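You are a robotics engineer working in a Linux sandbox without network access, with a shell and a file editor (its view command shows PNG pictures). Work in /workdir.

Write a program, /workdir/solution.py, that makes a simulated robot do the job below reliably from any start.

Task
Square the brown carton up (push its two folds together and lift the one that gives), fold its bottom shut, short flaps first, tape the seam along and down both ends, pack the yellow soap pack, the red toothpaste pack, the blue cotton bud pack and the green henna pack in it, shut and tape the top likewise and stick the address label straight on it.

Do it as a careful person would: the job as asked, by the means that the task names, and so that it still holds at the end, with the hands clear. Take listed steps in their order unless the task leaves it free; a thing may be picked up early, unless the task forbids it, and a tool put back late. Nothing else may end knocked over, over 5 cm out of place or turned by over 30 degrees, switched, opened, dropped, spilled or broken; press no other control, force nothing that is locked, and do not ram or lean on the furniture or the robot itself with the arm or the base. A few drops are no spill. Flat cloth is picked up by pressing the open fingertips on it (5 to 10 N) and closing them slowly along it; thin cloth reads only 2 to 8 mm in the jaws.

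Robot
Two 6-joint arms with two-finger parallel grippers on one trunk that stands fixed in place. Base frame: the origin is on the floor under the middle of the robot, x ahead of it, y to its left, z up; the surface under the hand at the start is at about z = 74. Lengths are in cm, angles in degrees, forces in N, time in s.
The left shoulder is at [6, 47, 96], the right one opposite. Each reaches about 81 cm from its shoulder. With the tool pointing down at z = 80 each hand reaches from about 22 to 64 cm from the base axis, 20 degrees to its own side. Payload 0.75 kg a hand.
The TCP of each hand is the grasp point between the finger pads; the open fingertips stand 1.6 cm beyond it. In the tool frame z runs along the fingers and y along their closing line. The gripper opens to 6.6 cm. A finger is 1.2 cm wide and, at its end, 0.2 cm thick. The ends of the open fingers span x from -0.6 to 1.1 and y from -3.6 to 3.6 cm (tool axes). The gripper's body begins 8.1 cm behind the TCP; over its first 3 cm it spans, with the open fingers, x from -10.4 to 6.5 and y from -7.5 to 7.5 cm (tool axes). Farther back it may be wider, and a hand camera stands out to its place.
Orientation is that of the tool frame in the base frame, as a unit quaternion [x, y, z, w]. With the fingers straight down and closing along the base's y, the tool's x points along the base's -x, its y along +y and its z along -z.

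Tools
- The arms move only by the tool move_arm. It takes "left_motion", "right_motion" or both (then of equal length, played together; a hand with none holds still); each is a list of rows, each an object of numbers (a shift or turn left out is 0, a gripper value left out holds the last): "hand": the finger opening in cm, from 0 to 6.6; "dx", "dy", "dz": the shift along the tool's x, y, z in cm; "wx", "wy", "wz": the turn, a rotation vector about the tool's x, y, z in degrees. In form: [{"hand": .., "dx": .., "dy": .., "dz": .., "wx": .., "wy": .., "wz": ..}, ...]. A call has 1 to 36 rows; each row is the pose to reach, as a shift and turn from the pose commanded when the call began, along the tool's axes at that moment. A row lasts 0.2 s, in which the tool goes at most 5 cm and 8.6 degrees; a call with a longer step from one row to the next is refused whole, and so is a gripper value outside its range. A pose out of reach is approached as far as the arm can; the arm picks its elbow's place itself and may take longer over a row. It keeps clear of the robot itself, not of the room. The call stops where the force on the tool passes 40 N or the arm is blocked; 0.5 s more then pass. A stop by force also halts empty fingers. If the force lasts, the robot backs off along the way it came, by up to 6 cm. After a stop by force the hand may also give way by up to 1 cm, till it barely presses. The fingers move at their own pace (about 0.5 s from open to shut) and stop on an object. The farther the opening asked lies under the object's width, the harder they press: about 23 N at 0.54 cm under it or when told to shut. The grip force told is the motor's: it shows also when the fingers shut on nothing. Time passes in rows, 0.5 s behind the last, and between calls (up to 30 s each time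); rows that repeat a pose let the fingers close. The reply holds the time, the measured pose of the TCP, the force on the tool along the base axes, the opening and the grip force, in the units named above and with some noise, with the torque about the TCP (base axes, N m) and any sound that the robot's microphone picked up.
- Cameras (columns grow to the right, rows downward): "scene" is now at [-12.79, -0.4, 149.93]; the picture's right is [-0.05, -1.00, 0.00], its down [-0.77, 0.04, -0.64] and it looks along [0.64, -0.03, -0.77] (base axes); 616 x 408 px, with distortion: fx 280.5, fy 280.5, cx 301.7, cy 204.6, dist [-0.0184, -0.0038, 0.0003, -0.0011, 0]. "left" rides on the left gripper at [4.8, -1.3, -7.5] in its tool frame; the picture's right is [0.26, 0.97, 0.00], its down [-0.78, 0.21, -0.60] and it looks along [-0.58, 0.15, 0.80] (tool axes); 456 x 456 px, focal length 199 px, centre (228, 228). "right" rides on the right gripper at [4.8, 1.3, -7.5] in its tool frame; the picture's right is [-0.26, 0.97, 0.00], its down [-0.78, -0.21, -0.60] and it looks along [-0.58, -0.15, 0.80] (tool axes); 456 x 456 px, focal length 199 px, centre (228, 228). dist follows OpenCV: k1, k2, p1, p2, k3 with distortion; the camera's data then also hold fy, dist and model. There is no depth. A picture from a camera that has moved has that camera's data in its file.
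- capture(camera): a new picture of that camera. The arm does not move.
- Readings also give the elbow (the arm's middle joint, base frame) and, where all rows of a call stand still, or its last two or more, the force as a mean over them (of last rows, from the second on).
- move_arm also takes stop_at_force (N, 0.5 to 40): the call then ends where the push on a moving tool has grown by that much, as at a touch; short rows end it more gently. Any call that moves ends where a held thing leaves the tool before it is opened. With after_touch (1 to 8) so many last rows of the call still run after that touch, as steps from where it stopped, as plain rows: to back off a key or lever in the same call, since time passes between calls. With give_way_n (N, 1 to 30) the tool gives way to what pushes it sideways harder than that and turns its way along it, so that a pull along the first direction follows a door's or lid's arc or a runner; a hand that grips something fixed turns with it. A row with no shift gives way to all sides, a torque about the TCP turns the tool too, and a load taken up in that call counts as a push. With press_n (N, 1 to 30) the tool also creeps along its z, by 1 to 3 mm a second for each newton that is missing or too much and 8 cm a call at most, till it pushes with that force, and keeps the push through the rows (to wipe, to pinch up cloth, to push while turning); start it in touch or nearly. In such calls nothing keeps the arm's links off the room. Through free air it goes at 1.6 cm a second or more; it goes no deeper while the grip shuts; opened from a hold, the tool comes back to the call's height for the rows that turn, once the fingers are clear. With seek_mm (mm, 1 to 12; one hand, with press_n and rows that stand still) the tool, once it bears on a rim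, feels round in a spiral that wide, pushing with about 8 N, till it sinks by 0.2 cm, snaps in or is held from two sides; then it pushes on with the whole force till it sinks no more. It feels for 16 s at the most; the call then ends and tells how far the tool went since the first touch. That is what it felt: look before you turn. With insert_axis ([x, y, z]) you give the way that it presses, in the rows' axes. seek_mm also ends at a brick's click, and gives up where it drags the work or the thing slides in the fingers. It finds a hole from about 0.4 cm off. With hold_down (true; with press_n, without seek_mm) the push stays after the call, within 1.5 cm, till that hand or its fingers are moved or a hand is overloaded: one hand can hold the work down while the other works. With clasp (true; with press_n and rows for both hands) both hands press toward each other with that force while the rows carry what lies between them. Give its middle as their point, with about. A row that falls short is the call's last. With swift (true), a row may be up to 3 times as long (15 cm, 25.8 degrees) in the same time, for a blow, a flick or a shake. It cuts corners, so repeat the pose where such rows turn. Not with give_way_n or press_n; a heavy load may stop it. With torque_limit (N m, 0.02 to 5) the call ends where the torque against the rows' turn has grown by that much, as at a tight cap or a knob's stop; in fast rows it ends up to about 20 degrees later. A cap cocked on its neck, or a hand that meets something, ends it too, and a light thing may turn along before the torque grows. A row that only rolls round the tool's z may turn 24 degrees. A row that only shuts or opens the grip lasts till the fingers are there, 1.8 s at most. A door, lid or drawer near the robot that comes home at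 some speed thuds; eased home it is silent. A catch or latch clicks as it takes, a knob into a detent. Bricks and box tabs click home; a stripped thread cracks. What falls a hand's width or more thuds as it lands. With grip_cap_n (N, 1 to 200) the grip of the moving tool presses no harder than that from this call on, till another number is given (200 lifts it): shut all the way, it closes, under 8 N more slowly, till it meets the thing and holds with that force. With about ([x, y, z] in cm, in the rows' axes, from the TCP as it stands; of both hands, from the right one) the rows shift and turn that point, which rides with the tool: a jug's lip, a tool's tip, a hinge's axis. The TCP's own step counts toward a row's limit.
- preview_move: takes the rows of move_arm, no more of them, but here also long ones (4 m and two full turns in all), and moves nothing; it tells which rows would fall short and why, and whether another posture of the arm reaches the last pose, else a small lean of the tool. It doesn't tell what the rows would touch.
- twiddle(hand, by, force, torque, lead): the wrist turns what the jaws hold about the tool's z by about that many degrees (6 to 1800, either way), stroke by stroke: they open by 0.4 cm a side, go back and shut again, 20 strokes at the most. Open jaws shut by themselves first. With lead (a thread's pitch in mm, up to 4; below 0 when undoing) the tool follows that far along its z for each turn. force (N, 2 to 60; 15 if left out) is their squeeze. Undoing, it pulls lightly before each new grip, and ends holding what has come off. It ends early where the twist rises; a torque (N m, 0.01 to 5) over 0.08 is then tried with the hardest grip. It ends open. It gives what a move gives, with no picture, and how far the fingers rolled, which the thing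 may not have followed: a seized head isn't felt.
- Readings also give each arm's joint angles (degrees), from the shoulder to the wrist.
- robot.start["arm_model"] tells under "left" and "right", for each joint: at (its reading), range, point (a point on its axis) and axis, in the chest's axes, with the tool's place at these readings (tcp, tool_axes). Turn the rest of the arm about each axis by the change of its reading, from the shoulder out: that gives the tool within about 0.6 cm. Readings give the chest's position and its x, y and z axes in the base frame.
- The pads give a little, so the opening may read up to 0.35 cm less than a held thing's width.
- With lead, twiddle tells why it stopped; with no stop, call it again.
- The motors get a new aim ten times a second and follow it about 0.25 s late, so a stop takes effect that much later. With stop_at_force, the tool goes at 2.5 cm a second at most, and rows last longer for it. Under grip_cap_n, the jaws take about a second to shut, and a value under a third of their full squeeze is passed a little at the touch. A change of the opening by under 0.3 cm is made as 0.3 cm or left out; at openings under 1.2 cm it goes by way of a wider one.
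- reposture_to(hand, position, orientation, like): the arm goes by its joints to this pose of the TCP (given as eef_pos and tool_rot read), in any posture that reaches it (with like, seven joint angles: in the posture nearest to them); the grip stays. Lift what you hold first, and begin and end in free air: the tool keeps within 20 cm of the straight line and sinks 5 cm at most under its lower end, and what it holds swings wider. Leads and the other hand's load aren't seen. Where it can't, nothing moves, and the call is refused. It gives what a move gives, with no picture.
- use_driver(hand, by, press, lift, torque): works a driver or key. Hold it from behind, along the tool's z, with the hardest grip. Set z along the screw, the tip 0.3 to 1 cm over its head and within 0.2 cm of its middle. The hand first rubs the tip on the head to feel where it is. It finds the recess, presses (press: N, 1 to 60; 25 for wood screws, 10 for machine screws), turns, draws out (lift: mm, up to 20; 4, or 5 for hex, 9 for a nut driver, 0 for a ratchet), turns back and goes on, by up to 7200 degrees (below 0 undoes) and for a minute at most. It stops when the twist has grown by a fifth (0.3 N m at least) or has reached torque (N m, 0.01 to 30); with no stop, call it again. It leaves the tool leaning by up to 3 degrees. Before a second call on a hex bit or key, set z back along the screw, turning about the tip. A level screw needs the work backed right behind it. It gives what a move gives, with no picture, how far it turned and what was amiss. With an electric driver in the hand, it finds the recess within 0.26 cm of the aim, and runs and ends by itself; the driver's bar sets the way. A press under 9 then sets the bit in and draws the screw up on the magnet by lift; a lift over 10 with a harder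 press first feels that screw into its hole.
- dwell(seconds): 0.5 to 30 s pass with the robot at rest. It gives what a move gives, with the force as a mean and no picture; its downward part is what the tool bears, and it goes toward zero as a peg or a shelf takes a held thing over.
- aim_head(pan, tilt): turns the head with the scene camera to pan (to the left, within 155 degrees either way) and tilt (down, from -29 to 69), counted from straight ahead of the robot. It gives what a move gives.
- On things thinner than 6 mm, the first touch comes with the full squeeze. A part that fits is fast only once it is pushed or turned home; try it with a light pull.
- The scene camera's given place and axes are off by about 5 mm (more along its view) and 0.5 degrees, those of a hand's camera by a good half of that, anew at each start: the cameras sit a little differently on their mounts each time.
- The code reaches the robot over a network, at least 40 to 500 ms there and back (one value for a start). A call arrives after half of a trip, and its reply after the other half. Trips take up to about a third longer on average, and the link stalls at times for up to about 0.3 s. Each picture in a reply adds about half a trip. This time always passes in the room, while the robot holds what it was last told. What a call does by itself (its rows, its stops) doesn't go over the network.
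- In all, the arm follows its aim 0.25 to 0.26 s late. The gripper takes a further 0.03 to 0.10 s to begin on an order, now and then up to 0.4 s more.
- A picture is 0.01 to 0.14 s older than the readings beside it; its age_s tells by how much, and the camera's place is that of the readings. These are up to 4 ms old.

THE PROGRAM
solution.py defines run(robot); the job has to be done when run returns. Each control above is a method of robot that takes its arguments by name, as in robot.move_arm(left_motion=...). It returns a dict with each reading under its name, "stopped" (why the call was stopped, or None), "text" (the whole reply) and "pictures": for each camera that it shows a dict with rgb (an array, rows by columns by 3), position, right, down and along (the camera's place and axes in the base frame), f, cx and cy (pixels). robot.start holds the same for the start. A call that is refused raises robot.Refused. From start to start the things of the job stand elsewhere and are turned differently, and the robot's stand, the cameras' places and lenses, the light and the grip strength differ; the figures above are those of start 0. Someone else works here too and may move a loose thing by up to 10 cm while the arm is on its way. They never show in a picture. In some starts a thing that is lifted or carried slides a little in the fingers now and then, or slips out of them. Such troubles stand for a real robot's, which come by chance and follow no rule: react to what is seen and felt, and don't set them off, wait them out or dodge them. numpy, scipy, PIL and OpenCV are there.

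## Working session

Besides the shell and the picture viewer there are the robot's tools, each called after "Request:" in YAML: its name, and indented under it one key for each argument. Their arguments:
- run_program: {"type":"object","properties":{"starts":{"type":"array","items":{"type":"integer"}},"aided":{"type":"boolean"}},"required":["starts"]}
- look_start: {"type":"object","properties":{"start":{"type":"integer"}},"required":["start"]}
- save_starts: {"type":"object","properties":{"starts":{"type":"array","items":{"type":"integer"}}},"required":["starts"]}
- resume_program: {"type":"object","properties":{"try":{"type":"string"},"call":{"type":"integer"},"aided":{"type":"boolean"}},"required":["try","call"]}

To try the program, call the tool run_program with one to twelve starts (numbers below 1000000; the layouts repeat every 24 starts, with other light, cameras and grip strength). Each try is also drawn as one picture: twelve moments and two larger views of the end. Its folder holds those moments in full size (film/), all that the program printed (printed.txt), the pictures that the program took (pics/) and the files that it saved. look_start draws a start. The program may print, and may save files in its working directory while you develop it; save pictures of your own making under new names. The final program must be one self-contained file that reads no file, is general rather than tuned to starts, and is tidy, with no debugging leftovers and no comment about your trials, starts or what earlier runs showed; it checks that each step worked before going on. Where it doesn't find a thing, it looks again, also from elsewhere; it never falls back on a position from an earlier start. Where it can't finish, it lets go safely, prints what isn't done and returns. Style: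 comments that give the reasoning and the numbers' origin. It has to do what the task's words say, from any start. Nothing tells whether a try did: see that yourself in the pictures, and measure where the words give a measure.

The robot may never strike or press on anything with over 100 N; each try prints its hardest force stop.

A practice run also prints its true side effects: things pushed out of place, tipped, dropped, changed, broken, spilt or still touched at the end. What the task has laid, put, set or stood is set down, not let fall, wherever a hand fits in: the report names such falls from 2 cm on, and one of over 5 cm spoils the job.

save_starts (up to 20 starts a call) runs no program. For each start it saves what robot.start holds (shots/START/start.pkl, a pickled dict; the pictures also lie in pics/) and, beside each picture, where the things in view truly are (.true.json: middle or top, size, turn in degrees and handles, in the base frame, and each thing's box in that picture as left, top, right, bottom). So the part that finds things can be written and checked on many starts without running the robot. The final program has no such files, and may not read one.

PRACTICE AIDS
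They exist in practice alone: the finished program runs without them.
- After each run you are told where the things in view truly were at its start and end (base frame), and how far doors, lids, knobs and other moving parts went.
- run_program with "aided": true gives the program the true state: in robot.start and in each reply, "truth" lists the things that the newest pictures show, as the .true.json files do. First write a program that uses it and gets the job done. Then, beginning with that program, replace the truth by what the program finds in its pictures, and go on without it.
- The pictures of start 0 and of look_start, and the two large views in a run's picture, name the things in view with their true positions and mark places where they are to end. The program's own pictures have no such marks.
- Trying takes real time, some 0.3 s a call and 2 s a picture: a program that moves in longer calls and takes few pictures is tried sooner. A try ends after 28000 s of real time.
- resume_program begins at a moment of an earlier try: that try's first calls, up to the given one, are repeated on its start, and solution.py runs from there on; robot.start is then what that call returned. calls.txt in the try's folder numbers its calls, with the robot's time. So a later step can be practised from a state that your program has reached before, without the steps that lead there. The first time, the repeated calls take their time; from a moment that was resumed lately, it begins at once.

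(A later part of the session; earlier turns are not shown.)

```bash
cd /workdir && cat src/eyes.py
```

```text
# ---------------------------------------------------------------- seeing

# Colours against the table's white, as measured in the pictures: log red/green, log green/blue, their
# spread, and the least and greatest brightness.
PALETTE = {"white": (0, 0, 0.05, 0.36, 9), "dark": (-0.03, -0.04, 0.08, 0, 0.33),
           "card": (0.2, 0.29, 0.045, 0.12, 0.7), "board": (0.09, 0.23, 0.035, 0.4, 9),
           "tape": (0.4, 0.72, 0.1, 0.12, 9), "red": (0.95, 0.08, 0.22, 0.08, 9),
           "yellow": (0.15, 0.88, 0.12, 0.25, 9), "cream": (0.1, 0.52, 0.07, 0.3, 9),
           "green": (-0.5, 0.5, 0.2, 0.1, 9), "blue": (-0.45, -0.3, 0.16, 0.36, 9), "navy": (-0.35, -0.55, 0.14, 0, 0.38)}


class View:
    """A picture and its camera. white: the table's colour in that camera; found here if not given."""

    def __init__(self, picture, white=None):
        self.origin = vec(*picture["position"])
        self.axes = np.array([picture[k] for k in ("right", "down", "along")], float).T
        self.focal = vec(picture["f"], picture.get("fy", picture["f"]))
        self.middle = vec(picture["cx"], picture["cy"])
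        self.dist = vec(*picture.get("dist", (0,) * 5))
        rgb = cv2.GaussianBlur(np.asarray(picture["rgb"], np.float32), (0, 0), 0.7)
        if white is None:
            table = sample(rgb, self.pixels(np.mgrid[36:66, -28:22, TABLE:TABLE + 1].reshape(3, -1).T))
            least = table.min(1)
            white = np.median(table[least >= np.percentile(least[least > 0], 88)], axis=0)
        self.white = white
        self.rgb = rgb / np.float32(white)
        self.bright = self.rgb.mean(2)
        r, g, b = np.log(self.rgb + 0.02).transpose(2, 0, 1)
        grain = (0.012 / (self.rgb[..., 1] + 0.02)) ** 2
        odds = {}
        for name, (rg, gb, spread, least, most) in PALETTE.items():
            outside = np.maximum(0, np.maximum(least - self.bright, self.bright - most))
            variance = spread ** 2 + grain
            odds[name] = np.exp(-((r - g - rg) ** 2 + (g - b - gb) ** 2) / (2 * variance) - (outside / 0.05) ** 2) / variance
        total = sum(odds.values()) + 0.01
        self.share = {name: (odd / total).astype(np.float32) for name, odd in odds.items()}

    def pixels(self, points):
        local = (points - self.origin) @ self.axes
        flat = local[..., :2] / np.maximum(local[..., 2:], 0.5)
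        k1, k2, p1, p2, _ = self.dist
        r2 = np.minimum((flat ** 2).sum(-1, keepdims=True), 3)
        slant = p1 * flat[..., 1:] + p2 * flat[..., :1]
        return (flat * (1 + k1 * r2 + k2 * r2 ** 2 + 2 * slant) + r2 * vec(p2, p1)) * self.focal + self.middle

    def on_level(self, pixel, z):
        """Roughly the point at the height z that a pixel shows."""
        ray = self.axes @ np.r_[(pixel - self.middle) / self.focal, 1]
        return self.origin + ray * (z - self.origin[2]) / ray[2]

    def moved(self, origin, axes):
        other = copy.copy(self)
        other.origin, other.axes = origin, axes
        return other

    def evidence(self, **weights):
        return sum(np.float32(weight) * self.share[name] for name, weight in weights.items())


def sample(image, pixels):
    at = np.float32(pixels).reshape(len(pixels), -1, 2)
    return cv2.remap(image, at, None, cv2.INTER_LINEAR).reshape(pixels.shape[:-1] + image.shape[2:])


def climb(score, start, steps, rounds=2):
    """The values near start with the highest score. steps: how far off each may well be."""
    best, steps = vec(*start), vec(*steps)
    for k in range(rounds):
        corners = np.vstack([np.zeros(len(best)), np.eye(len(best)) * (-0.5) ** k])
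        found = minimize(lambda z: -score(best + z * steps), corners[0], method="Nelder-Mead",
                         options=dict(initial_simplex=corners, xatol=0.02, fatol=1e9, maxfev=70 * len(best)))
        best = best + found.x * steps
    return best


class Window:
    """The part of a view round some points, enlarged so that a fraction of a pixel counts."""

    def __init__(self, view, points, margin, zoom, *maps):
        self.view, self.zoom = view, zoom
        at, size = view.pixels(points.reshape(-1, 3)), view.bright.shape[::-1]
        self.low = np.clip(at.min(0) - margin, 0, np.subtract(size, 4)).astype(int)
        (x0, y0), (x1, y1) = self.low, np.clip(at.max(0) + margin, self.low + 4, size).astype(int)
        self.maps = [cv2.resize(image[y0:y1, x0:x1], None, fx=zoom, fy=zoom) for image in maps]

    def paint(self, parts, numbers=None):
        """Which of the convex parts, each given by its corners, covers each pixel; later ones lie on top."""
        canvas = np.zeros(self.maps[0].shape, np.uint8)
        for corners, number in zip(parts, numbers or [1] * len(parts)):
            at = (self.view.pixels(corners) - self.low + 0.5) * self.zoom - 0.5
            cv2.fillConvexPoly(canvas, cv2.convexHull(np.int32(at * 16)), number, shift=4)
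        return canvas

    def score(self, parts, numbers=None):
        """The evidence under the parts, in pixels of the picture. A part's number tells its map, from 1 on."""
        canvas = self.paint(parts, numbers)
        return sum(cv2.mean(image, mask)[0] * cv2.countNonZero(mask) for image, mask in
                   ((image, np.uint8(canvas == k + 1)) for k, image in enumerate(self.maps))) / self.zoom ** 2


def outline(view, parts, inside, reach, spacing=6):
    """Looks for the true outline of convex parts within reach pixels of where they are thought to be. Gives
    points on the parts' outline, where each is seen, and the outline's normal there. inside: a map that
    is 1 on the thing, -1 on what may lie round it and 0 on what may hide it."""
    points, normals = [], []
    for corners in parts:
        at = view.pixels(corners)
        ring = cv2.convexHull(np.float32(at), returnPoints=False)[:, 0]
        for a, b in zip(ring, np.roll(ring, -1)):
            n = min(round(np.linalg.norm(at[b] - at[a]) / spacing), 100)
            points += [corners[a] + (corners[b] - corners[a]) * (k + 0.5) / n for k in range(n)]
            normals += [unit((at[b] - at[a])[::-1] * (1, -1)) for _ in range(n)]
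    points, normals = np.reshape(points, (-1, 3)), np.reshape(normals, (-1, 2))
    at = view.pixels(points)
    window = Window(view, points, 9999, 2, inside)
    beyond = sample(window.paint(parts), 2 * (at + 1.2 * normals) + 0.5) == 0
    steps = np.arange(-reach - 3, reach + 3.1, 0.5)
    lines = at[:, None] + steps[:, None] * normals[:, None]
    colour, belongs = sample(view.rgb, lines), sample(inside, lines)
    # Each place on a line is judged by the colours 2 px to either side, and then set on the steepest change.
    clear = np.minimum(belongs[:, :-8], -belongs[:, 8:])
    slope = np.linalg.norm(colour[:, 5:-3] - colour[:, 3:-5], axis=2)
    merit = (clear > 0.4) * slope * np.exp(-0.5 * (steps[4:-4] / reach) ** 2)
    best = merit[:, 2:-2].argmax(1)[:, None] + np.arange(5)
    weights = np.take_along_axis(slope, best, 1) ** 3 + 1e-12
    shift = (steps[4:-4][best] * weights).sum(1) / weights.sum(1)
    found = beyond & (merit[:, 2:-2].max(1) > 0)
    return points[found], (at + shift[:, None] * normals)[found], normals[found]


class CartonFinder:
    """Fits the carton's panels to a scene picture: they must cover what has the card's colour, and their
    visible edges must lie on steps in brightness."""

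    # Of each wall and its two flaps; an edge that two panels share counts half for each.
    SHARES = np.tile([0.5, 0.5, 0.5, 0.5] + 2 * [0.5, 1, 1, 1], 4)[:, None]

    def __init__(self, view, clutter=None, dark=-0.3):
        self.view = view
        # The card's inner face has the colour of the packs' board, so it counts once the board is known as clutter.
        self.card = view.evidence(card=1, white=-1, board=-0.3 if clutter is None else 1, dark=dark)
        if clutter is not None:
            self.card[clutter] = np.minimum(self.card[clutter], 0)
        shade = np.log(view.bright + 0.03)
        self.slope = np.dstack([cv2.Sobel(shade, -1, *way) / 8 for way in ((1, 0), (0, 1))])

    def edges(self, panels):
        corner, a, b = panels.transpose(1, 0, 2)
        starts, runs = np.stack([corner, corner + b, corner, corner + a], 1), np.stack([a, a, b, b], 1)
        points = (starts[:, :, None] + runs[:, :, None] * np.linspace(0.05, 0.95, 12)[:, None]).reshape(-1, 3)
        # A point is hidden where the ray to it passes through a panel well in front of it.
        normal = np.cross(a, b)
        inverse = np.linalg.inv(np.stack([a, b, normal / np.linalg.norm(normal, axis=1, keepdims=True)], 1))
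        eye, rays = (self.view.origin - corner)[:, None] @ inverse, (points - self.view.origin) @ inverse
        way = -eye[..., 2] / rays[..., 2]
        hit = np.abs(eye[..., :2] + way[..., None] * rays[..., :2] - 0.5).max(-1) < 0.5
        seen = ~(hit & (way < 0.992)).any(0).reshape(-1, 12)
        at = self.view.pixels(points).reshape(-1, 12, 2)
        run = (at[:, -1] - at[:, 0]) / 11
        length = np.linalg.norm(run, axis=1, keepdims=True) + 1e-6
        step = np.abs(sample(self.slope, at) @ (run[:, ::-1] * (1, -1) / length)[..., None])[..., 0]
        # The edges of a panel that is seen edge-on fall together, and must not claim the same step again.
        facing = np.repeat(np.clip(np.abs(eye[..., 2]) / 14, 0.2, 1), 4)[:, None]
        return (self.SHARES * facing * seen * length * (step / (step + 0.04) - 0.3)).sum()

    def fit(self, expected, loose=(), rough=False):
        """The carton that fits best near the expected one, and its score. loose: the flaps that may have moved."""
        window = Window(self.view, expected.corners(), 60, 1 if rough else 2, self.card)
        lying = expected.stance == LYING

        def build(values):
            x, y, yaw, corner, *flaps = values
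            return expected.but(x=x, y=y, yaw=yaw, corner=np.clip(corner, 2, 135), flaps=flaps)

        def score(values, edges=4):
            box = build(values)
            # What can't be seen stays as expected.
            doubt = np.abs(np.subtract(box.flaps, expected.flaps)).sum() + (0 if lying else 4 * abs(box.corner - expected.corner))
            return window.score(box.corners()) + (edges and edges * self.edges(box.panels())) - 0.8 * doubt

        def adjust(values, which, steps, **how):
            def changed(part):
                result = values.copy()
                result[which] = part
                return result
            return changed(climb(lambda part: score(changed(part), **how), values[which], steps, 1))

        values = vec(expected.x, expected.y, expected.yaw, expected.corner, *expected.flaps)
        values = adjust(values, [0, 1, 2], (3, 3, 10), edges=0)
        for reach in () if rough else (3, 1, 0.5):
            for k in loose:
                values = max((np.r_[values[:4 + k], angle, values[5 + k:]] for angle in (values[4 + k], *range(-75, 120, 6))), key=score)
                values = adjust(values, [4 + k], [3])
            values = adjust(values, [0, 1, 2, 3], reach * vec(0.5, 0.5, 2, 6 if lying else 1.5))
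        return build(values), score(values)

    def search(self, *kinds):
        """The best fit to any of these kinds of carton, wherever it is."""
        count, _, stats, middles = cv2.connectedComponentsWithStats(np.uint8(cv2.blur(self.card, (9, 9)) > 0.3))
        # Of the card-coloured patches, the carton is the largest over the table in front of the robot.
        places = [self.view.on_level(middle, TABLE + 3) for middle in middles]
        patches = [k for k in range(1, count) if 15 < places[k][0] < 70 and abs(places[k][1]) < 32]
        if not patches:
            raise Trouble("the carton is not to be seen")
        middle = middles[max(patches, key=lambda k: stats[k, cv2.CC_STAT_AREA])]
        guesses = []
        for kind in kinds:
            if kind.stance == LYING:
                shapes = [kind.but(corner=corner) for corner in (2, 28, 60, 90)]
            else:
                shapes = [kind] + [kind.but(flaps=(*kind.flaps[:2], angle, angle)) for angle in (-48, -8, 54)]
            for shape in shapes:
                for by in (0, -30, 30, -65, 65):
                    guess = shape.but(yaw=shape.yaw + by)
                    shift = self.view.on_level(middle, guess.centre[2]) - guess.centre
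                    guesses.append(self.fit(guess.but(x=guess.x + shift[0], y=guess.y + shift[1]), rough=True))
        fits = []
        for stance in {kind.stance for kind in kinds}:
            best = sorted((fit for fit in guesses if fit[0].stance == stance), key=lambda fit: -fit[1])[:4]
            fits += [self.fit(guess, () if stance == LYING else (LEFT, RIGHT, NEAR, FAR)) for guess, _ in best]
        return max(fits, key=lambda fit: fit[1])

    def misfit(self, box):
        """The share of the carton's outline that is not card, plus the card round it that it leaves out."""
        corners = box.corners()
        window = Window(self.view, corners, 15, 1, self.card)
        covered, card = window.paint(corners) > 0, window.maps[0]
        return (np.maximum(card, 0)[~covered].sum() + np.maximum(-card - 0.3, 0)[covered].sum()) / max(covered.sum(), 1)


def plan(edge, z):
    """A grid over the table at the height z, 0.3 cm fine."""
    return np.mgrid[edge - 2:edge + 48:0.3, -75:75:0.3, z:z + 1][..., 0].transpose(1, 2, 0)


def patches(view, image, z, edge, least, most):
    """The middles of a map's patches over the table, if they lie at the height z, and have an area within these limits."""
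    cells = plan(edge, z)
    outlines = cv2.findContours(np.uint8(sample(image, view.pixels(cells)) > 0.5), cv2.RETR_LIST, cv2.CHAIN_APPROX_NONE)[0]
    return [cells[points[:, 0, 1], points[:, 0, 0]].mean(0) for points in outlines if least < 0.09 * cv2.contourArea(points) < most]


def lay(view, parts, maps, centre, yaw, numbers=None, leeway=1.5):
    """Shifts and turns a thing on its level until its parts lie on their colours. Gives its middle, its
    direction, and the mean evidence under it."""
    def placed(values):
        return [part @ turn(UP, values[2]).T + vec(*values[:2], centre[2]) for part in parts]
    start = vec(*centre[:2], yaw)
    scale = view.focal[0] / np.linalg.norm(centre - view.origin)
    window = Window(view, np.concatenate(placed(start)), 4 * leeway * scale, 3 if scale < 6 else 1, *maps)
    best = climb(lambda values: window.score(placed(values), numbers), start, leeway * vec(1, 1, 7))
    area = cv2.countNonZero(window.paint(placed(best))) / window.zoom ** 2
    return vec(*best[:2], centre[2]), best[2], window.score(placed(best), numbers) / max(area, 1)


def snap(view, parts, maps, origin, axes, spread, reaches):
    """Shifts and turns a thing until its parts' outlines fit the picture. spread: how far it may well be
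    off, in cm and degrees along its own axes. Gives its origin and axes, and how many outline points fit."""
    def pose(x):
        return origin + axes @ x[:3], axes @ rotation(x[3:])

    def seen_from(x):
        p, R = pose(x)
        return view.moved((view.origin - p) @ R, R.T @ view.axes)

    def misses(x):
        return ((seen_from(x).pixels(points) - seen) * normals).sum(1)

    x = np.zeros(6)
    for reach in reaches:
        points, seen, normals = map(np.concatenate, zip(*(outline(seen_from(x), [part], image, reach) for part, image in zip(parts, maps))))
        noise = max(1, reach / 4)
        x = least_squares(lambda x: np.r_[np.arcsinh(2 * misses(x) / noise) / 2, x / spread], x, x_scale=spread, max_nfev=8).x
    return *pose(x), np.sum(np.abs(misses(x)) < 1)


class Eyes:
    def __init__(self, arms):
        self.arms = arms
        self.white = {}
        self.clutter = self.edge = None
        # How each camera truly sits against what is told of it: shift and turn, a hand's in its tool frame.
        self.error = {camera: np.zeros(6) for camera in ("scene", *SIDE)}
        self.mount = {}
        for side in SIDE:
            (p, R), picture = arms.reading(side), arms.last["pictures"][side]
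            self.mount[side] = R.T @ (picture["position"] - p), R.T @ np.transpose([picture[k] for k in ("right", "down", "along")])

    def shot(self, camera):
        """A picture with the camera's place as told, and for a hand the joint readings that go with it."""
        view = View(self.arms.picture(camera), self.white.get(camera))
        self.white[camera] = view.white
        if camera == "scene":
            return camera, view, None
        origin, axes = self.mount[camera]
        R = view.axes @ axes.T
        return camera, view, self.arms.angles(camera, (view.origin - R @ origin, R))

    def placed(self, shot, error, offset):
        camera, view, angles = shot
        shift, swing = error[camera][:3], rotation(error[camera][3:])
        if camera == "scene":
            return view.moved(view.origin + shift, swing @ view.axes)
        (p, R, _), (origin, axes) = arm_chain(camera, angles + offset[camera]), self.mount[camera]
        return view.moved(p + R @ (origin + shift), R @ swing @ axes)

    def view(self, camera="scene"):
        return self.placed(self.shot(camera), self.error, self.arms.offset)

    def calibrate(self, shots, box):
        """Finds the joints' offsets and the cameras' errors with which the flat carton's outline fits all
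        the pictures at once. Returns the share of the outline that then fits to a pixel."""
        # What each unknown may well be: the carton's place, three cameras' errors, two arms' offsets.
        spread = np.r_[2, 2, 2, [0.35] * 3, [0.35] * 3, 2 * [0.3, 0.3, 0.6, 0.3, 0.3, 0.3], 2 * [1, 0.5, 0.5, 3, 3, 3]]
        middle = box.corners().mean((0, 1))

        def unpack(x):
            return dict(zip(self.error, x[3:21].reshape(3, 6))), dict(zip(SIDE, x[21:].reshape(2, 6)))

        def views(x):
            # Moving the cameras against the carton comes to the same as moving the carton.
            back = turn(UP, -x[2])
            placed = [self.placed(shot, *unpack(x)) for shot in shots]
            return [view.moved(middle + back @ (view.origin - middle - vec(*x[:2], 0)), back @ view.axes) for view in placed]

        def misses(x):
            return np.concatenate([((view.pixels(points) - seen) * normals).sum(1) for view, (points, seen, normals) in zip(views(x), found)])

        x = np.zeros(len(spread))
        for reach in (25, 12, 5, 3):
            found = [outline(view, box.corners(), view.evidence(card=1, board=1, white=-1), reach) for view in views(x)]
            noise = max(1.5, reach / 3)
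            x = least_squares(lambda x: np.r_[np.arcsinh(3 * misses(x) / noise) / 3, x / spread], x, x_scale=spread, max_nfev=6).x
        self.error, offset = unpack(x)
        for side in SIDE:
            self.arms.correct(side, offset[side])
        return np.mean(np.abs(misses(x)) < 1)

    # ------------------------------------------------------------ the carton

    def flat_carton(self):
        """Finds the carton as it lies at first, and notes all else that has a colour as clutter."""
        view = self.view()
        finder = CartonFinder(view)
        box, _ = finder.search(Carton(LYING, 40, 0, -90, corner=2))
        own = Window(view, box.centre, 9999, 1, view.bright).paint(box.corners())
        coloured = np.uint8(view.evidence(white=1, dark=1) < 0.5)
        self.clutter = cv2.dilate(coloured, np.ones((5, 5))) > cv2.dilate(own, np.ones((7, 7)))
        return box

    def carton(self, expected, loose=(), *others):
        """The carton, as expected or, if that fits badly, anywhere and perhaps like one of the others."""
        self.latest = self.view()
        finder = CartonFinder(self.latest, self.clutter)
        fit = finder.fit(expected, loose)
        if finder.misfit(fit[0]) > 0.045:
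            wider = finder.search(expected, *others)
            if wider[1] > fit[1] + 100:
                fit = wider
        return fit[0]

    def still_there(self, box):
        """The hands are in the picture, so only a clearly better fit elsewhere counts as a move."""
        view = self.view()
        finder = CartonFinder(view, self.clutter, dark=0)
        found, _ = finder.fit(box, rough=True)
        window = Window(view, box.corners(), 60, 1, finder.card)
        return found.near(box, 0.8, 3) or window.score(found.corners()) < window.score(box.corners()) + 200

    def taped(self, box):
        """Whether the last look at the carton showed tape all along its seam and down its near wall."""
        seam = [box.top + along * box.u for along in np.arange(-10, 10.1)]
        wall = [box.top - (LENGTH / 2 + CARD) * box.u - down * UP for down in (1.5, 2, 2.5)]
        across = np.arange(-1, 1.1, 0.5)[:, None] * box.n
        return all(sample(self.latest.evidence(tape=1, yellow=1), self.latest.pixels(np.array(points)[:, None] + across)).mean() > 0.7
                   for points in (seam, wall))

    def table_edge(self):
        """Where the bright table top begins, ahead of the robot."""
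        view = self.view()
        xs, ys = np.arange(18, 50, 0.25), np.arange(-30, 25)
        at = view.pixels(np.stack(np.broadcast_arrays(xs, ys[:, None], TABLE), 2))
        bright = sample(view.bright * view.share["white"], at)
        # Its front face shows about half as bright.
        top = cv2.erode(np.uint8(bright > 0.7), np.ones((1, 5)), anchor=(0, 0))
        first = xs[top.argmax(1)][top.any(1)]
        self.edge = np.percentile(first, 30) if len(first) else xs[0]
        return self.edge

    # ------------------------------------------------------------ the other things

    def pack(self, name, near=None):
        """A pack's middle, direction and size as it lies. near: where the left hand's camera is to look for it."""
        *size, colour = PACKS[name]
        view = self.view("left" if near else "scene")
        own = view.evidence(yellow=1, cream=1, tape=0.6 if near else 0) if colour == "yellow" else view.share[colour]
        # Its white band and the glare on its gloss tell nothing, as the table is white too.
        others = {other[3]: 0.5 for other in PACKS.values() if other[3] != colour}
        image = own - view.evidence(board=1, card=0.7, white=0.05, **others) * (view.bright < 0.85)
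        if near:
            guesses = [near]
        else:
            top = size[0] * size[1]
            whole = cv2.morphologyEx(own, cv2.MORPH_CLOSE, np.ones((4, 4)))
            guesses = [(middle - 0.8 * UP, yaw, size) for middle in patches(view, whole, BOARD + size[2] / 2 + 0.8, self.edge, 0.6 * top, 2.8 * top)
                       for yaw in (0, 60, 120) if middle[1] > -25]
        fits = [(*lay(view, [block(0, *size)], [image], centre, yaw), size) for centre, yaw, size in guesses]
        centre, yaw, fit, size = max(fits, key=lambda fit: fit[2], default=(0, 0, 0, 0))
        return (centre, yaw if near else wrap(yaw + 30, 180) - 30, size) if fit > 0.2 else None

    def packed(self, name, box, z):
        """Whether the left hand's camera sees the pack's colour inside the carton, at about the height z."""
        view = self.view("left")
        inside = np.mgrid[-LENGTH / 2:LENGTH / 2:0.25, -WIDTH / 2:WIDTH / 2:0.25].transpose(1, 2, 0) @ (box.u, box.n)
        return sample(view.share[PACKS[name][3]], view.pixels(vec(box.x, box.y, z) + inside)).sum() * 0.25 ** 2 > 3

    def gun(self, near=None):
        """The lying tape gun's middle and direction. near: where the right hand's camera is to look for it."""
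        view = self.view("right" if near else "scene")
        plain = view.evidence(white=1, dark=0.5, card=0.5, board=0.5)
        maps = view.evidence(tape=1, yellow=1) - plain - view.share["red"], view.share["red"] - plain - view.share["tape"]
        guesses = [near] if near else [(hub - 2.4 * UP - turn(UP, yaw) @ ROLL.mean(0), yaw) for yaw in range(-90, 91, 45)
                                       for hub in patches(view, view.share["red"], BOARD + GUN_HALF + 2.4, self.edge, 15, 60) if hub[1] < 5]
        centre, yaw, fit = max((lay(view, [ROLL, HUB, HANDLE], maps, *guess, [1, 2, 2]) for guess in guesses),
                               key=lambda fit: fit[2], default=(0, 0, 0))
        return (centre, yaw) if fit > 0.5 else None

    def held_gun(self, roller, axes):
        """The roller's place and the gun's axes in the right hand's frame, from about these; None if it is gone."""
        camera, view, _ = self.shot("right")
        origin, mount = self.mount[camera]
        view = view.moved(origin + self.error[camera][:3], rotation(self.error[camera][3:]) @ mount)
        red, roll = view.share["red"], view.evidence(tape=1, yellow=1, card=1)
        maps = view.evidence(tape=1, yellow=1, red=1, card=0.5, white=-1), red - roll, red - roll - view.evidence(white=1, dark=1)
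        origin, axes, count = snap(view, (ROLL, HUB, HANDLE), maps, roller - axes @ ROLLER, axes,
                                   vec(1, 1, 1, 8, 5, 5), (45, 30, 20, 10, 5, 3))
        self.count = count
        return (origin + axes @ ROLLER, axes) if count > 70 else None

    def label(self, near=None):
        """The label's middle and direction on its feeder. near: where the right hand's camera is to look for it."""
        view = self.view("right" if near else "scene")
        paper = np.clip((view.bright - 0.35) / 0.25, 0, 1) * view.share["white"]
        # Unlike the white table, the label has its feeder's dark rim all round it.
        sizes, maps = (np.add(LABEL, 1.4), LABEL), [2 - 4 * paper, 2 * paper - 1]
        if not near:
            cells = plan(self.edge, FEEDER)[:, :200]
            around = np.mgrid[-9:9.1:0.3, -9:9.1:0.3].transpose(1, 2, 0)
            found = []
            for yaw in range(-35, 36, 7):
                outer, inner = ((np.abs(around @ turn(UP, yaw)[:2, :2]) < np.divide(size, 2)).all(2) for size in sizes)
                match = sum(cv2.filter2D(sample(image, view.pixels(cells)), -1, np.float32(part))
                            for image, part in zip(maps, (outer & ~inner, inner)))
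                found.append((match.max(), cells.reshape(-1, 3)[match.argmax()], yaw))
            near = max(found, key=lambda place: place[0])[1:]
        centre, yaw, fit = lay(view, [block(0, *size, 0) for size in sizes], maps, *near, [1, 2], leeway=0.7)
        return (centre, yaw) if fit > 0.7 else None

    def label_on(self, box):
        """The label's middle and direction on the carton, in the last look at that."""
        view = self.latest
        paper = view.evidence(white=1, card=-1, tape=-1, board=-1)
        # Past the carton's edge, the table would pass for paper.
        top = Window(view, box.top, 9999, 1, paper).paint([box.top + block(0, LENGTH, WIDTH, 0) @ turn(UP, box.yaw).T])
        centre, yaw, fit = lay(view, [block(0, *LABEL, 0)], [paper * top], box.top - 3 * box.n, box.yaw)
        return (centre, yaw) if fit > 0.4 else None
```

```bash
cd /workdir && sed -n 1,400p src/job.py
```

```text
# ---------------------------------------------------------------- the job

TIP = vec(0.25, 0, 1.6)              # the middle of the fingers' ends, in the tool frame
NO_FORCE = vec(0, 0, 0)
STIFFNESS = vec(50, 260, 230, 60, 150, 10)      # of the joints in N m/rad, from their lag under known loads
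PARK = {side: (vec(40, 46 * SIDE[side], 104), aim(0, 65)) for side in SIDE}    # clear of the scene camera's view
GUN_GRIP = vec(-4.3, -1.56, -0.3)
END = LENGTH / 2 + CARD + 1.5        # from the carton's middle to the roller's on an end wall
# For the left hand: the fingers' azimuth, dip and roll, and the camera's distance. They turn all joints widely.
VIEWPOINTS = ((-90, 40, 135, 28), (-70, 25, 180, 28), (-110, 55, 0, 28), (-45, 70, 45, 28), (-45, 70, -90, 22))
OWN_FLAP = {"left": LEFT, "right": RIGHT}


def crease_torque(angle, rest):
    """N cm that bend a long flap from its rest to that angle: friction, then a spring that yields after 27 degrees."""
    return 6 + 1.2 * min(angle - rest, 0.28 * angle + 19.4)


def together(steps):
    """A list of {side: pose} as {side: list of poses}."""
    return {side: [step[side] for step in steps] for side in steps[0]}


def within_reach(side, points, R, axis, most=45, spare=3.0):
    """R turned about the axis by the least angle that brings all fingertip points well within reach."""
    def to_spare(deg):
        Q = turn(axis, deg) @ R
        return min(arm_postures(side, p - Q @ TIP, Q)[1] for p in points)
    angles = sorted(range(-most, most + 1), key=abs)
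    return turn(axis, next((a for a in angles if to_spare(a) >= spare), None) or
                (0 if to_spare(0) >= spare else max(angles, key=to_spare))) @ R


def gun_axes(along, pitch):
    """The gun's axes when it is drawn toward that azimuth, its handle raised by pitch ahead of the roller."""
    d = heading(along)
    x, y = -cos(pitch) * d - sin(pitch) * UP, -sin(pitch) * d + cos(pitch) * UP
    return np.column_stack([x, y, np.cross(x, y)])


class Job:
    def __init__(self, robot):
        self.robot = robot
        self.arms = Arms(robot)
        self.eyes = Eyes(self.arms)
        self.box = self.gun_home = self.pack_home = None

    # ------------------------------------------------------------ moving

    def touch(self, side, point, R, force=NO_FORCE, grip=None, at=TIP):
        """The command that puts a point of the hand there and lets it push with that force. The force
        readings are mostly friction, but the joints are springs, so a force is a known lead of the command."""
        q = posture(side, point - R @ at, R, near=self.arms.joints(side), margin=-10)
        J = jacobian(side, q)
        torque = (J[:3].T @ force + J[3:].T @ np.cross(R @ at, force)) / 100
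        return (*arm_chain(side, q + np.degrees(torque / STIFFNESS))[:2], grip)

    def where(self, side, at=TIP):
        p, R = self.arms.pose(side)
        return p + R @ at

    def go(self, **how):
        why = self.arms.go(**how)
        if why:
            raise Trouble(why)

    def travel(self, **how):
        why = self.arms.travel(**how)
        if why:
            raise Trouble(why)

    def shifted(self, side, by, grip=None):
        return self.arms.cmd[side][0] + by, self.arms.cmd[side][1], grip

    def off(self, side, *moves, grip=None):
        """Waypoints that ease a pressing hand back to where it is, and move it on from there."""
        p, R = self.arms.pose(side)
        return [(p + by, R, grip) for by in (0, *moves)]

    def settle(self, side, within=0.15):
        """Brings a free hand the last millimetres to where it is meant to be."""
        for _ in range(2):
            if np.linalg.norm(self.arms.pose(side)[0] - self.arms.cmd[side][0]) > within:
                self.arms.trim(side)
                self.go(step=1, **{side: self.arms.cmd[side]})

    def jaws(self, side, opening, rows=3):
        self.go(step=1, hold=rows - 1, **{side: (*self.arms.cmd[side], opening)})

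    def park(self, *sides):
        self.travel(**{side: PARK[side] for side in sides or SIDE})

    def look(self, expected=None, *loose):
        """Finds the carton, as expected or as it was before. loose: the flaps that may have moved."""
        expected = expected or self.box
        self.box = self.eyes.carton(expected, loose, *[self.box][:self.box.stance != expected.stance])
        return self.box

    def find(self, side, what, finder):
        """Looks for a thing with the scene camera, and again with the arm on that side elsewhere."""
        for shift in ((0, 0, 0), (-4, 0, 16), (-14, 8 * SIDE[side], 4)):
            if any(shift):
                self.travel(**{side: (PARK[side][0] + shift, PARK[side][1])})
            found = finder()
            if found:
                return found
        raise Trouble(f"the {what} is not to be seen")

    def approach(self, side, what, finder, hand):
        """Brings a hand over a thing, guided by its own camera, and gives the thing's place.
        hand(place, height) is the hand's pose that high over it."""
        for attempt in range(4):
            place = self.find(side, what, finder)
            self.travel(**{side: hand(place, 11)})
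            place = finder(place)
            if place:
                self.go(**{side: [hand(place, 11), hand(place, 4)]})
                place = finder(place)
            if place:
                self.go(step=1.5, **{side: hand(place, 3)})
                self.settle(side)
                return place
            self.go(**{side: self.shifted(side, 6 * UP)})
            self.park(side)
        raise Trouble(f"the {what} is not to be found from close by")

    def confirm(self):
        """Someone may have moved the carton while the hands were on their way."""
        if not self.eyes.still_there(self.box):
            raise Trouble("the carton has been moved")

    def attempts(self, what, done, step, tries=3):
        """Repeats a step until the picture after it shows it done."""
        for attempt in range(tries):
            if done():
                return
            try:
                step(attempt)
            except Trouble as trouble:
                print(f"{what}: {trouble}")
                self.withdraw()
                self.look(self.box, *(() if self.box.stance == LYING else range(4)))
        if not done():
            raise Trouble(f"{what} did not work")

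    def withdraw(self):
        """Lets go of the carton, puts back what a hand holds, and parks the hands."""
        gun, pack = self.gun_home and self.arms.opening("right") > 1.5, self.pack_home and self.arms.opening("left") > 2.5
        self.arms.loaded = bool(gun or pack)
        if gun:
            # The left hand keeps its hold on the carton until the tape has parted.
            at = self.where("right", self.roller) - self.box.top
            out = math.copysign(2.5, at @ self.box.u) * self.box.u * (at[2] < 1)
            self.arms.go(step=1, right=self.off("right", out, out + max(9 - at[2], 0) * UP))
        # Both hands ease off together, or the other would shoot the carton away.
        self.arms.go(step=0.7, **{side: self.arms.pose(side) for side in SIDE})
        if pack:
            self.put_pack_back()
        for side in ["left"] if gun else SIDE:
            p, R = self.arms.pose(side)
            if p[2] < 101:
                self.arms.go(step=1, hold=2, **{side: (p, R, 3 if 0.3 < self.arms.opening(side) < 3 else None)})
                back = p - 4 * R[:, 2] + 2 * UP
                self.arms.go(**{side: [(back, R), (vec(back[0], back[1] + 4 * SIDE[side], max(back[2], 101)), R)]})
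            self.arms.travel(**{side: PARK[side]})
        if gun:
            self.put_gun_back()
        self.pack_home = None

    # ------------------------------------------------------------ the steps

    def calibrate(self):
        """Each hand's camera looks at the flat carton from five sides."""
        for attempt in range(3):
            box = self.eyes.flat_carton()
            middle = box.corners().mean((0, 1))
            shots = [self.eyes.shot("scene")]
            for side, s in SIDE.items():
                origin, axes = self.eyes.mount[side]
                for toward, dip, roll, distance in VIEWPOINTS:
                    R = aim(s * toward, dip, s * roll)
                    # The fingers hide the picture's lower half.
                    p = middle - R @ (origin + distance * axes @ unit([0, -0.15, 1]))
                    try:
                        self.travel(**{side: (p, R, 6.6)})
                    except OutOfReach:
                        continue
                    self.arms.wait(0.5)
                    shots.append(self.eyes.shot(side))
                self.park(side)
            if self.eyes.flat_carton().near(box, 0.5, 2) and self.eyes.calibrate(shots, box) > 0.65:
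                return
        raise Trouble("the cameras don't agree on where the carton is")

    def survey(self):
        self.arms.call(self.robot.aim_head, pan=0, tilt=48)
        self.park()
        self.calibrate()
        edge = self.eyes.table_edge()
        packs = [self.find("left", name, partial(self.eyes.pack, name)) for name in PACKS]
        packs_side = min((centre + block(0, *size) @ turn(UP, yaw).T)[:, 1].min() for centre, yaw, size in packs)
        # The hands press on the carton 7.5 cm from its middle, and that point must lie over the table.
        # Nearer than 39 cm, the hand cameras would meet the robot's own platform.
        x = max(39.0, edge + 7.5)
        far = x - 39
        # The left hand needs 7 cm between its fold and the packs; the gun leaves little room on the right.
        self.flat_place = Carton(LYING, max(34.0, edge + 7), min(packs_side - 18.2, 5), -90, corner=2)
        self.stand_place = Carton(INVERTED, x, -5, -90)
        # The gun reaches both end walls only with the carton to the right, its far end turned right too.
        self.tape_place = dict(x=x, y=-11 - 0.2 * far, yaw=-32 - 0.8 * far)
        # The left hand reaches down into the carton only if it stands near the middle.
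        self.pack_place = dict(x=x, y=-2.5 + 0.75 * far, yaw=-20)
        # The right wrist bends far enough to lay the label only if the seam points straight ahead.
        self.label_place = dict(x=42.5, y=-8, yaw=0)
        self.box = self.eyes.flat_carton()

    def square_up(self):
        def step(attempt):
            if self.box.corner > 12:
                return self.overbend()
            if not self.box.near(self.flat_place, 1.2, 4):
                self.slide_flat()
            if self.box.corner <= 12 and self.box.near(self.flat_place, 2.5, 10):
                self.lift_fold(attempt)
        self.attempts("squaring the carton up", lambda: self.box.corner > 83, step, tries=6)

    def slide_flat(self):
        """Draws the flat carton to where the hands have room beside both its folds."""
        def hands(box, height, force, lead=NO_FORCE):
            middle = vec(box.x, box.y, TABLE) + WIDTH / 2 * box.u
            poses = {}
            for side, s in SIDE.items():
                point = middle - s * 12 * box.u + (1.1 - 0.05 * s + height) * UP
                R = aim(box.yaw + 90 - 90 * s, dips[side])
                poses[side] = self.touch(side, point, R, lead - force * UP, 5)
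            return poses
        dips = {}
        for side, s in SIDE.items():
            point = vec(self.box.x, self.box.y, TABLE + 6) + (WIDTH / 2 - s * 12) * self.box.u
            R = within_reach(side, [point], aim(self.box.yaw + 90 - 90 * s, 80), self.box.n, most=30)
            dips[side] = math.degrees(math.atan2(-R[2, 2], s * R[:, 2] @ self.box.u))
        start, goal = self.box, self.flat_place
        self.travel(**hands(start, 5, 0))
        self.confirm()
        self.go(step=0.7, **hands(start, 0, 4))
        # The drag on the table is about 1.5 N for each hand.
        lead = 1.5 * unit(level(goal.centre - start.centre))
        self.go(step=1, swing=3, **together([hands(start.between(goal, k), 0, 4, lead) for k in (0.5, 1)]))
        self.go(step=1.5, **{side: self.off(side, 9 * UP) for side in SIDE})
        self.park()
        self.look(goal)

    def lift_fold(self, attempt):
        """Pushes the two folds together and lifts the right one. The carton opens only if the push goes
        through its creases; the jaws are ajar so that, with one fingertip on the table, the other is at that height."""
        box = self.box
        u = box.u
        # Nearer to the robot, the arms are stiffer.
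        left_fold = vec(box.x, box.y, TABLE) - LENGTH / 2 * u - 2.5 * box.n
        stop, fold = left_fold - 0.45 * u + 0.22 * UP, left_fold + (LENGTH + WIDTH + 0.95) * u + 0.42 * UP
        left = lambda point, force=NO_FORCE, dip=61: self.touch("left", point, aim(box.yaw, dip, -90), force, 0.5)
        right = lambda point, force=NO_FORCE, dip=64: self.touch("right", point, aim(box.yaw + 180, dip, 90), force, 1.5)
        outside = lambda height: dict(left=left(stop - 0.8 * u + height * UP, dip=76), right=right(fold + u + height * UP))
        self.travel(**outside(5))
        self.confirm()
        self.go(step=0.7, **outside(0.4))
        # Only at the fold is there room to lean the left hand toward the packs.
        self.go(step=0.7, left=[left(stop + 0.3 * UP, dip=70), left(stop + 0.1 * UP)])
        harder = 1 + 0.15 * attempt
        self.go(step=0.6, left=[left(stop, push * harder * u - 5 * UP) for push in (3, 11)],
                right=[right(fold, -push * harder * u + up * UP) for push, up in ((3, -3), (11, 0))])
        stop, fold = self.where("left"), self.where("right")
        # The push that the creases need falls fast as the carton opens.
        for angle, push, dip in ((6, 11, 64), (10, 10, 65), (16, 7, 67), (25, 4, 70), (40, 3, 70), (60, 2, 70), (74, 2, 70)):
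            point = (fold + WIDTH * ((cos(angle) - 1) * u + (sin(angle) - sin(2)) * UP)
                     - 1.5 * np.clip((angle - 25) / 35, 0, 1) * UP)
            self.go(step=1, swing=5, left=left(stop, harder * push * u - 4 * UP),
                    right=right(point, -harder * push * u + (3 if angle < 45 else 1) * UP, dip))
        self.arms.wait(2)
        self.go(step=1, left=self.off("left"), right=self.shifted("right", 9 * u))
        self.go(step=2, left=self.off("left", -2 * u + 3 * UP, -4 * u + 14 * UP),
                right=[self.shifted("right", 2 * u + UP), self.shifted("right", 3 * u + 8 * UP)])
        self.park()
        self.look(box.but(corner=27))

    def overbend(self):
        """The creases spring back by about 44 degrees, so the carton is bent on to their stop at 135.
        The raised fold rides between the open right fingers, and the left ones keep the carton from sliding."""
        box = self.box
        u = box.u
        foot = vec(box.x, box.y, TABLE + CARD) - LENGTH / 2 * u
        room = np.clip(foot[1] - 1.5, 0, 11)

        def fold(angle, shift):
            return (foot + (LENGTH + shift) * u + WIDTH * (cos(angle) * u + sin(angle) * UP)
                    + CARD * (UP + math.tan(math.radians(min(angle, 100) / 2)) * u))

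        def stop(shift, dip, gap=0.0, height=0.7, force=0):
            return self.touch("left", foot + (shift - 0.6 - gap) * u + height * UP, aim(box.yaw, dip, -90), force * u, 0)

        def groove(angle, shift, dip, push, press):
            """With the jaws 4 cm open, the fold touches the upper finger and the wall the lower one's end.
            push turns the wall; press runs along it, and gives the carton its grip on the table."""
            wall, slope = cos(angle) * u + sin(angle) * UP, max(angle, dip)
            point = (fold(angle, shift) - 4 * cos(dip) / sin(slope) * (cos(slope) * u + sin(slope) * UP)
                     + 2 * cos(dip) * UP - (2 * sin(dip) + 0.5) * u)
            force = push * (cos(angle) * UP - sin(angle) * u) + (angle < 70) * UP - press * (wall if angle < 125 else UP)
            return self.touch("right", point, aim(box.yaw + 180, dip, 90), force, 4)

        R = aim(box.yaw + 180, 55, 90)
        dip = np.interp(box.corner, (45, 90), (61, 45))
        beside = lambda depth: self.touch("right", fold(box.corner, 0) + depth * R[:, 2], R, grip=6)
        self.travel(then=dict(left=[stop(0, dip), stop(room, 52), stop(room, 45)]), left=stop(0, dip, 2, 12), right=beside(-8))
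        self.confirm()
        self.go(step=1.5, left=[stop(0, dip, 1.2, 0.8), stop(0, dip)], right=[beside(-2), beside(2.5)])
        # The creases take about 5 N. The left hand stays until the wall leans on it, for the table's friction
        # holds the carton only from about 95 degrees on.
        for angle, share, left_dip, push, press in ((box.corner + 6, 0, dip, 2, 0), (45, 0.2, 61, 3, 0), (60, 0.5, 60, 4, 1),
                                                    (75, 0.8, 54, 4.5, 3), (90, 1, 45, 5, 8), (102, 1, 44, 5, 13)):
            if angle >= box.corner + 6:
                self.go(step=1, swing=5, left=stop(share * room, left_dip, force=push), right=groove(angle, share * room, 55, push, press))
        self.arms.wait(2)
        before = self.where("right")
        self.go(step=1, left=self.off("left", -2 * u + 0.5 * UP, -6 * u + 3 * UP, -12 * u + 16 * UP))
        if np.linalg.norm(self.where("right") - before) > 1.2:
            raise Trouble("the carton slid away")
        for angle, dip, push, press in ((110, 55, 4, 11), (122, 60, 3, 6), (139, 70, 2, 2), (115, 60, 1, 0), (90, 55, 0, 0)):
            self.go(step=1, swing=5, hold=25 * (angle > 135), right=groove(angle, room, dip, push, press))
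        self.go(step=1.5, right=self.shifted("right", 8 * u + 6 * UP))
        self.park()
        self.look(box.but(x=box.x + room * u[0], y=box.y + room * u[1], corner=91))

    def stand_up(self):
        """Clasps the end walls and turns the carton bottom up: the two left fingers turn it, and it pivots
        on the closed right ones."""
        def step(attempt):
            start, goal = self.box, self.stand_place.but(corner=self.box.corner)

            def hands(k, force, gap=0.0, lift=0.0):
                yaw = start.yaw + k * (goal.yaw - start.yaw)
                u = heading(yaw)
                v, n = (turn(u, -90 * k) @ w for w in (heading(yaw + 90), UP))
                c = start.centre + k * (goal.centre - start.centre)
                c[2] = TABLE + (WIDTH / 2 + CARD) * cos(90 * k) + (RIM_LONG + FLAP) * sin(90 * k) + lift
                turning = np.column_stack([v, n, u]) @ turn([0, 1, 0], 20 * k)
                return dict(left=self.touch("left", c - (11.8 + gap) * u + 2 * n, turning, force * u, 6.6),
                            right=self.touch("right", c + (11.8 + gap) * u + 2 * n, aim(yaw + 180, 30), -force * u, 0))
            # The clasp creeps about 2 cm under the carton's weight, hence the 4 cm of lift.
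            way = together([hands(k, 8, lift=4) for k in np.linspace(0, 1, 10)])
            self.travel(then=way, **hands(0, 0, 3, 9))
            self.confirm()
            self.go(**hands(0, 0, 2.2))
            self.go(step=1, **hands(0, 8))
            self.go(step=1.5, swing=5, **way)
            self.go(step=0.7, **hands(1, 8))
            self.go(step=1, **hands(1, 0, 3))
            self.go(**hands(1, 0, 8, 10))
            self.park()
            self.look(goal)
        self.attempts("standing the carton up", lambda: self.box.stance == INVERTED, step)

    def straddle(self, box, side, out, height, grip, lean=0):
        """A hand pointing down over an end wall, one finger inside it and one outside. It stands left of
        the middle, so that its camera fits between the long flaps, and leans toward its own shoulder."""
        R = turn(box.u, -SIDE[side] * lean) @ frame_zy(-UP, -box.u)
        point = box.centre - SIDE[side] * (11.2 + out) * box.u + (RIM_SHORT + height) * UP + 2.4 * box.n
        return self.touch(side, point, R, grip=grip)

    # Out from the wall and up from its rim: the inner finger sweeps the flap in and then down.
    SWEEP = ((5.5, 5), (2, 4.6), (0, 3), (-0.3, 0.5), (0, -2.2))

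    def fold_bottom_short_flaps(self):
        """Pinches each short flap flat against its wall, and slides the carton to the taping place in that
        grip. The flaps then spring back to under level; any higher, the long ones would jam on their edges."""
        def step(attempt):
            start, goal = self.box, self.box.but(**self.tape_place)
            hands = lambda k, *how: {side: self.straddle(start.between(goal, k), side, *how) for side in SIDE}
            way = together([hands(k, 0, -2.2, 0.6) for k in np.linspace(0, 1, 8)])
            self.travel(then=way, **hands(0, 7, 9, 6.6))
            self.confirm()
            self.go(step=1, **together([hands(0, out, height, 6.6) for out, height in self.SWEEP]))
            self.go(hold=2, **hands(0, 0, -2.2, 0.6))
            self.go(step=1, swing=4, hold=10, **way)
            self.go(step=1.5, **together([hands(1, 0, -2.2, grip) for grip in (2, 4, 6)] + [hands(1, 0, 2.5, 6, 10)]))
            self.go(**hands(1, 1, 12, 6, 32))
            self.park()
            self.look(goal.but(flaps=(106, 106, 0, 0)), NEAR, FAR)
        self.attempts("folding the short flaps", lambda: min(self.box.flaps[:2]) > 80, step)

    def shift_to(self, place):
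        """Slides the carton to that place, clasped by its long walls. The right hand is open, and its two
        fingers set the carton's direction."""
        def step(attempt):
            start, goal = self.box, self.box.but(**place)
            overhang = FLAP * sin(max(0, -min(start.flaps[2:])))
            # Low, to pass under flaps that are spread; else steep, so that the hand camera clears the gun.
            height, dip = (1.3, 28) if overhang > 2 else (0 if start.stance == INVERTED else 2.3, 40)
```

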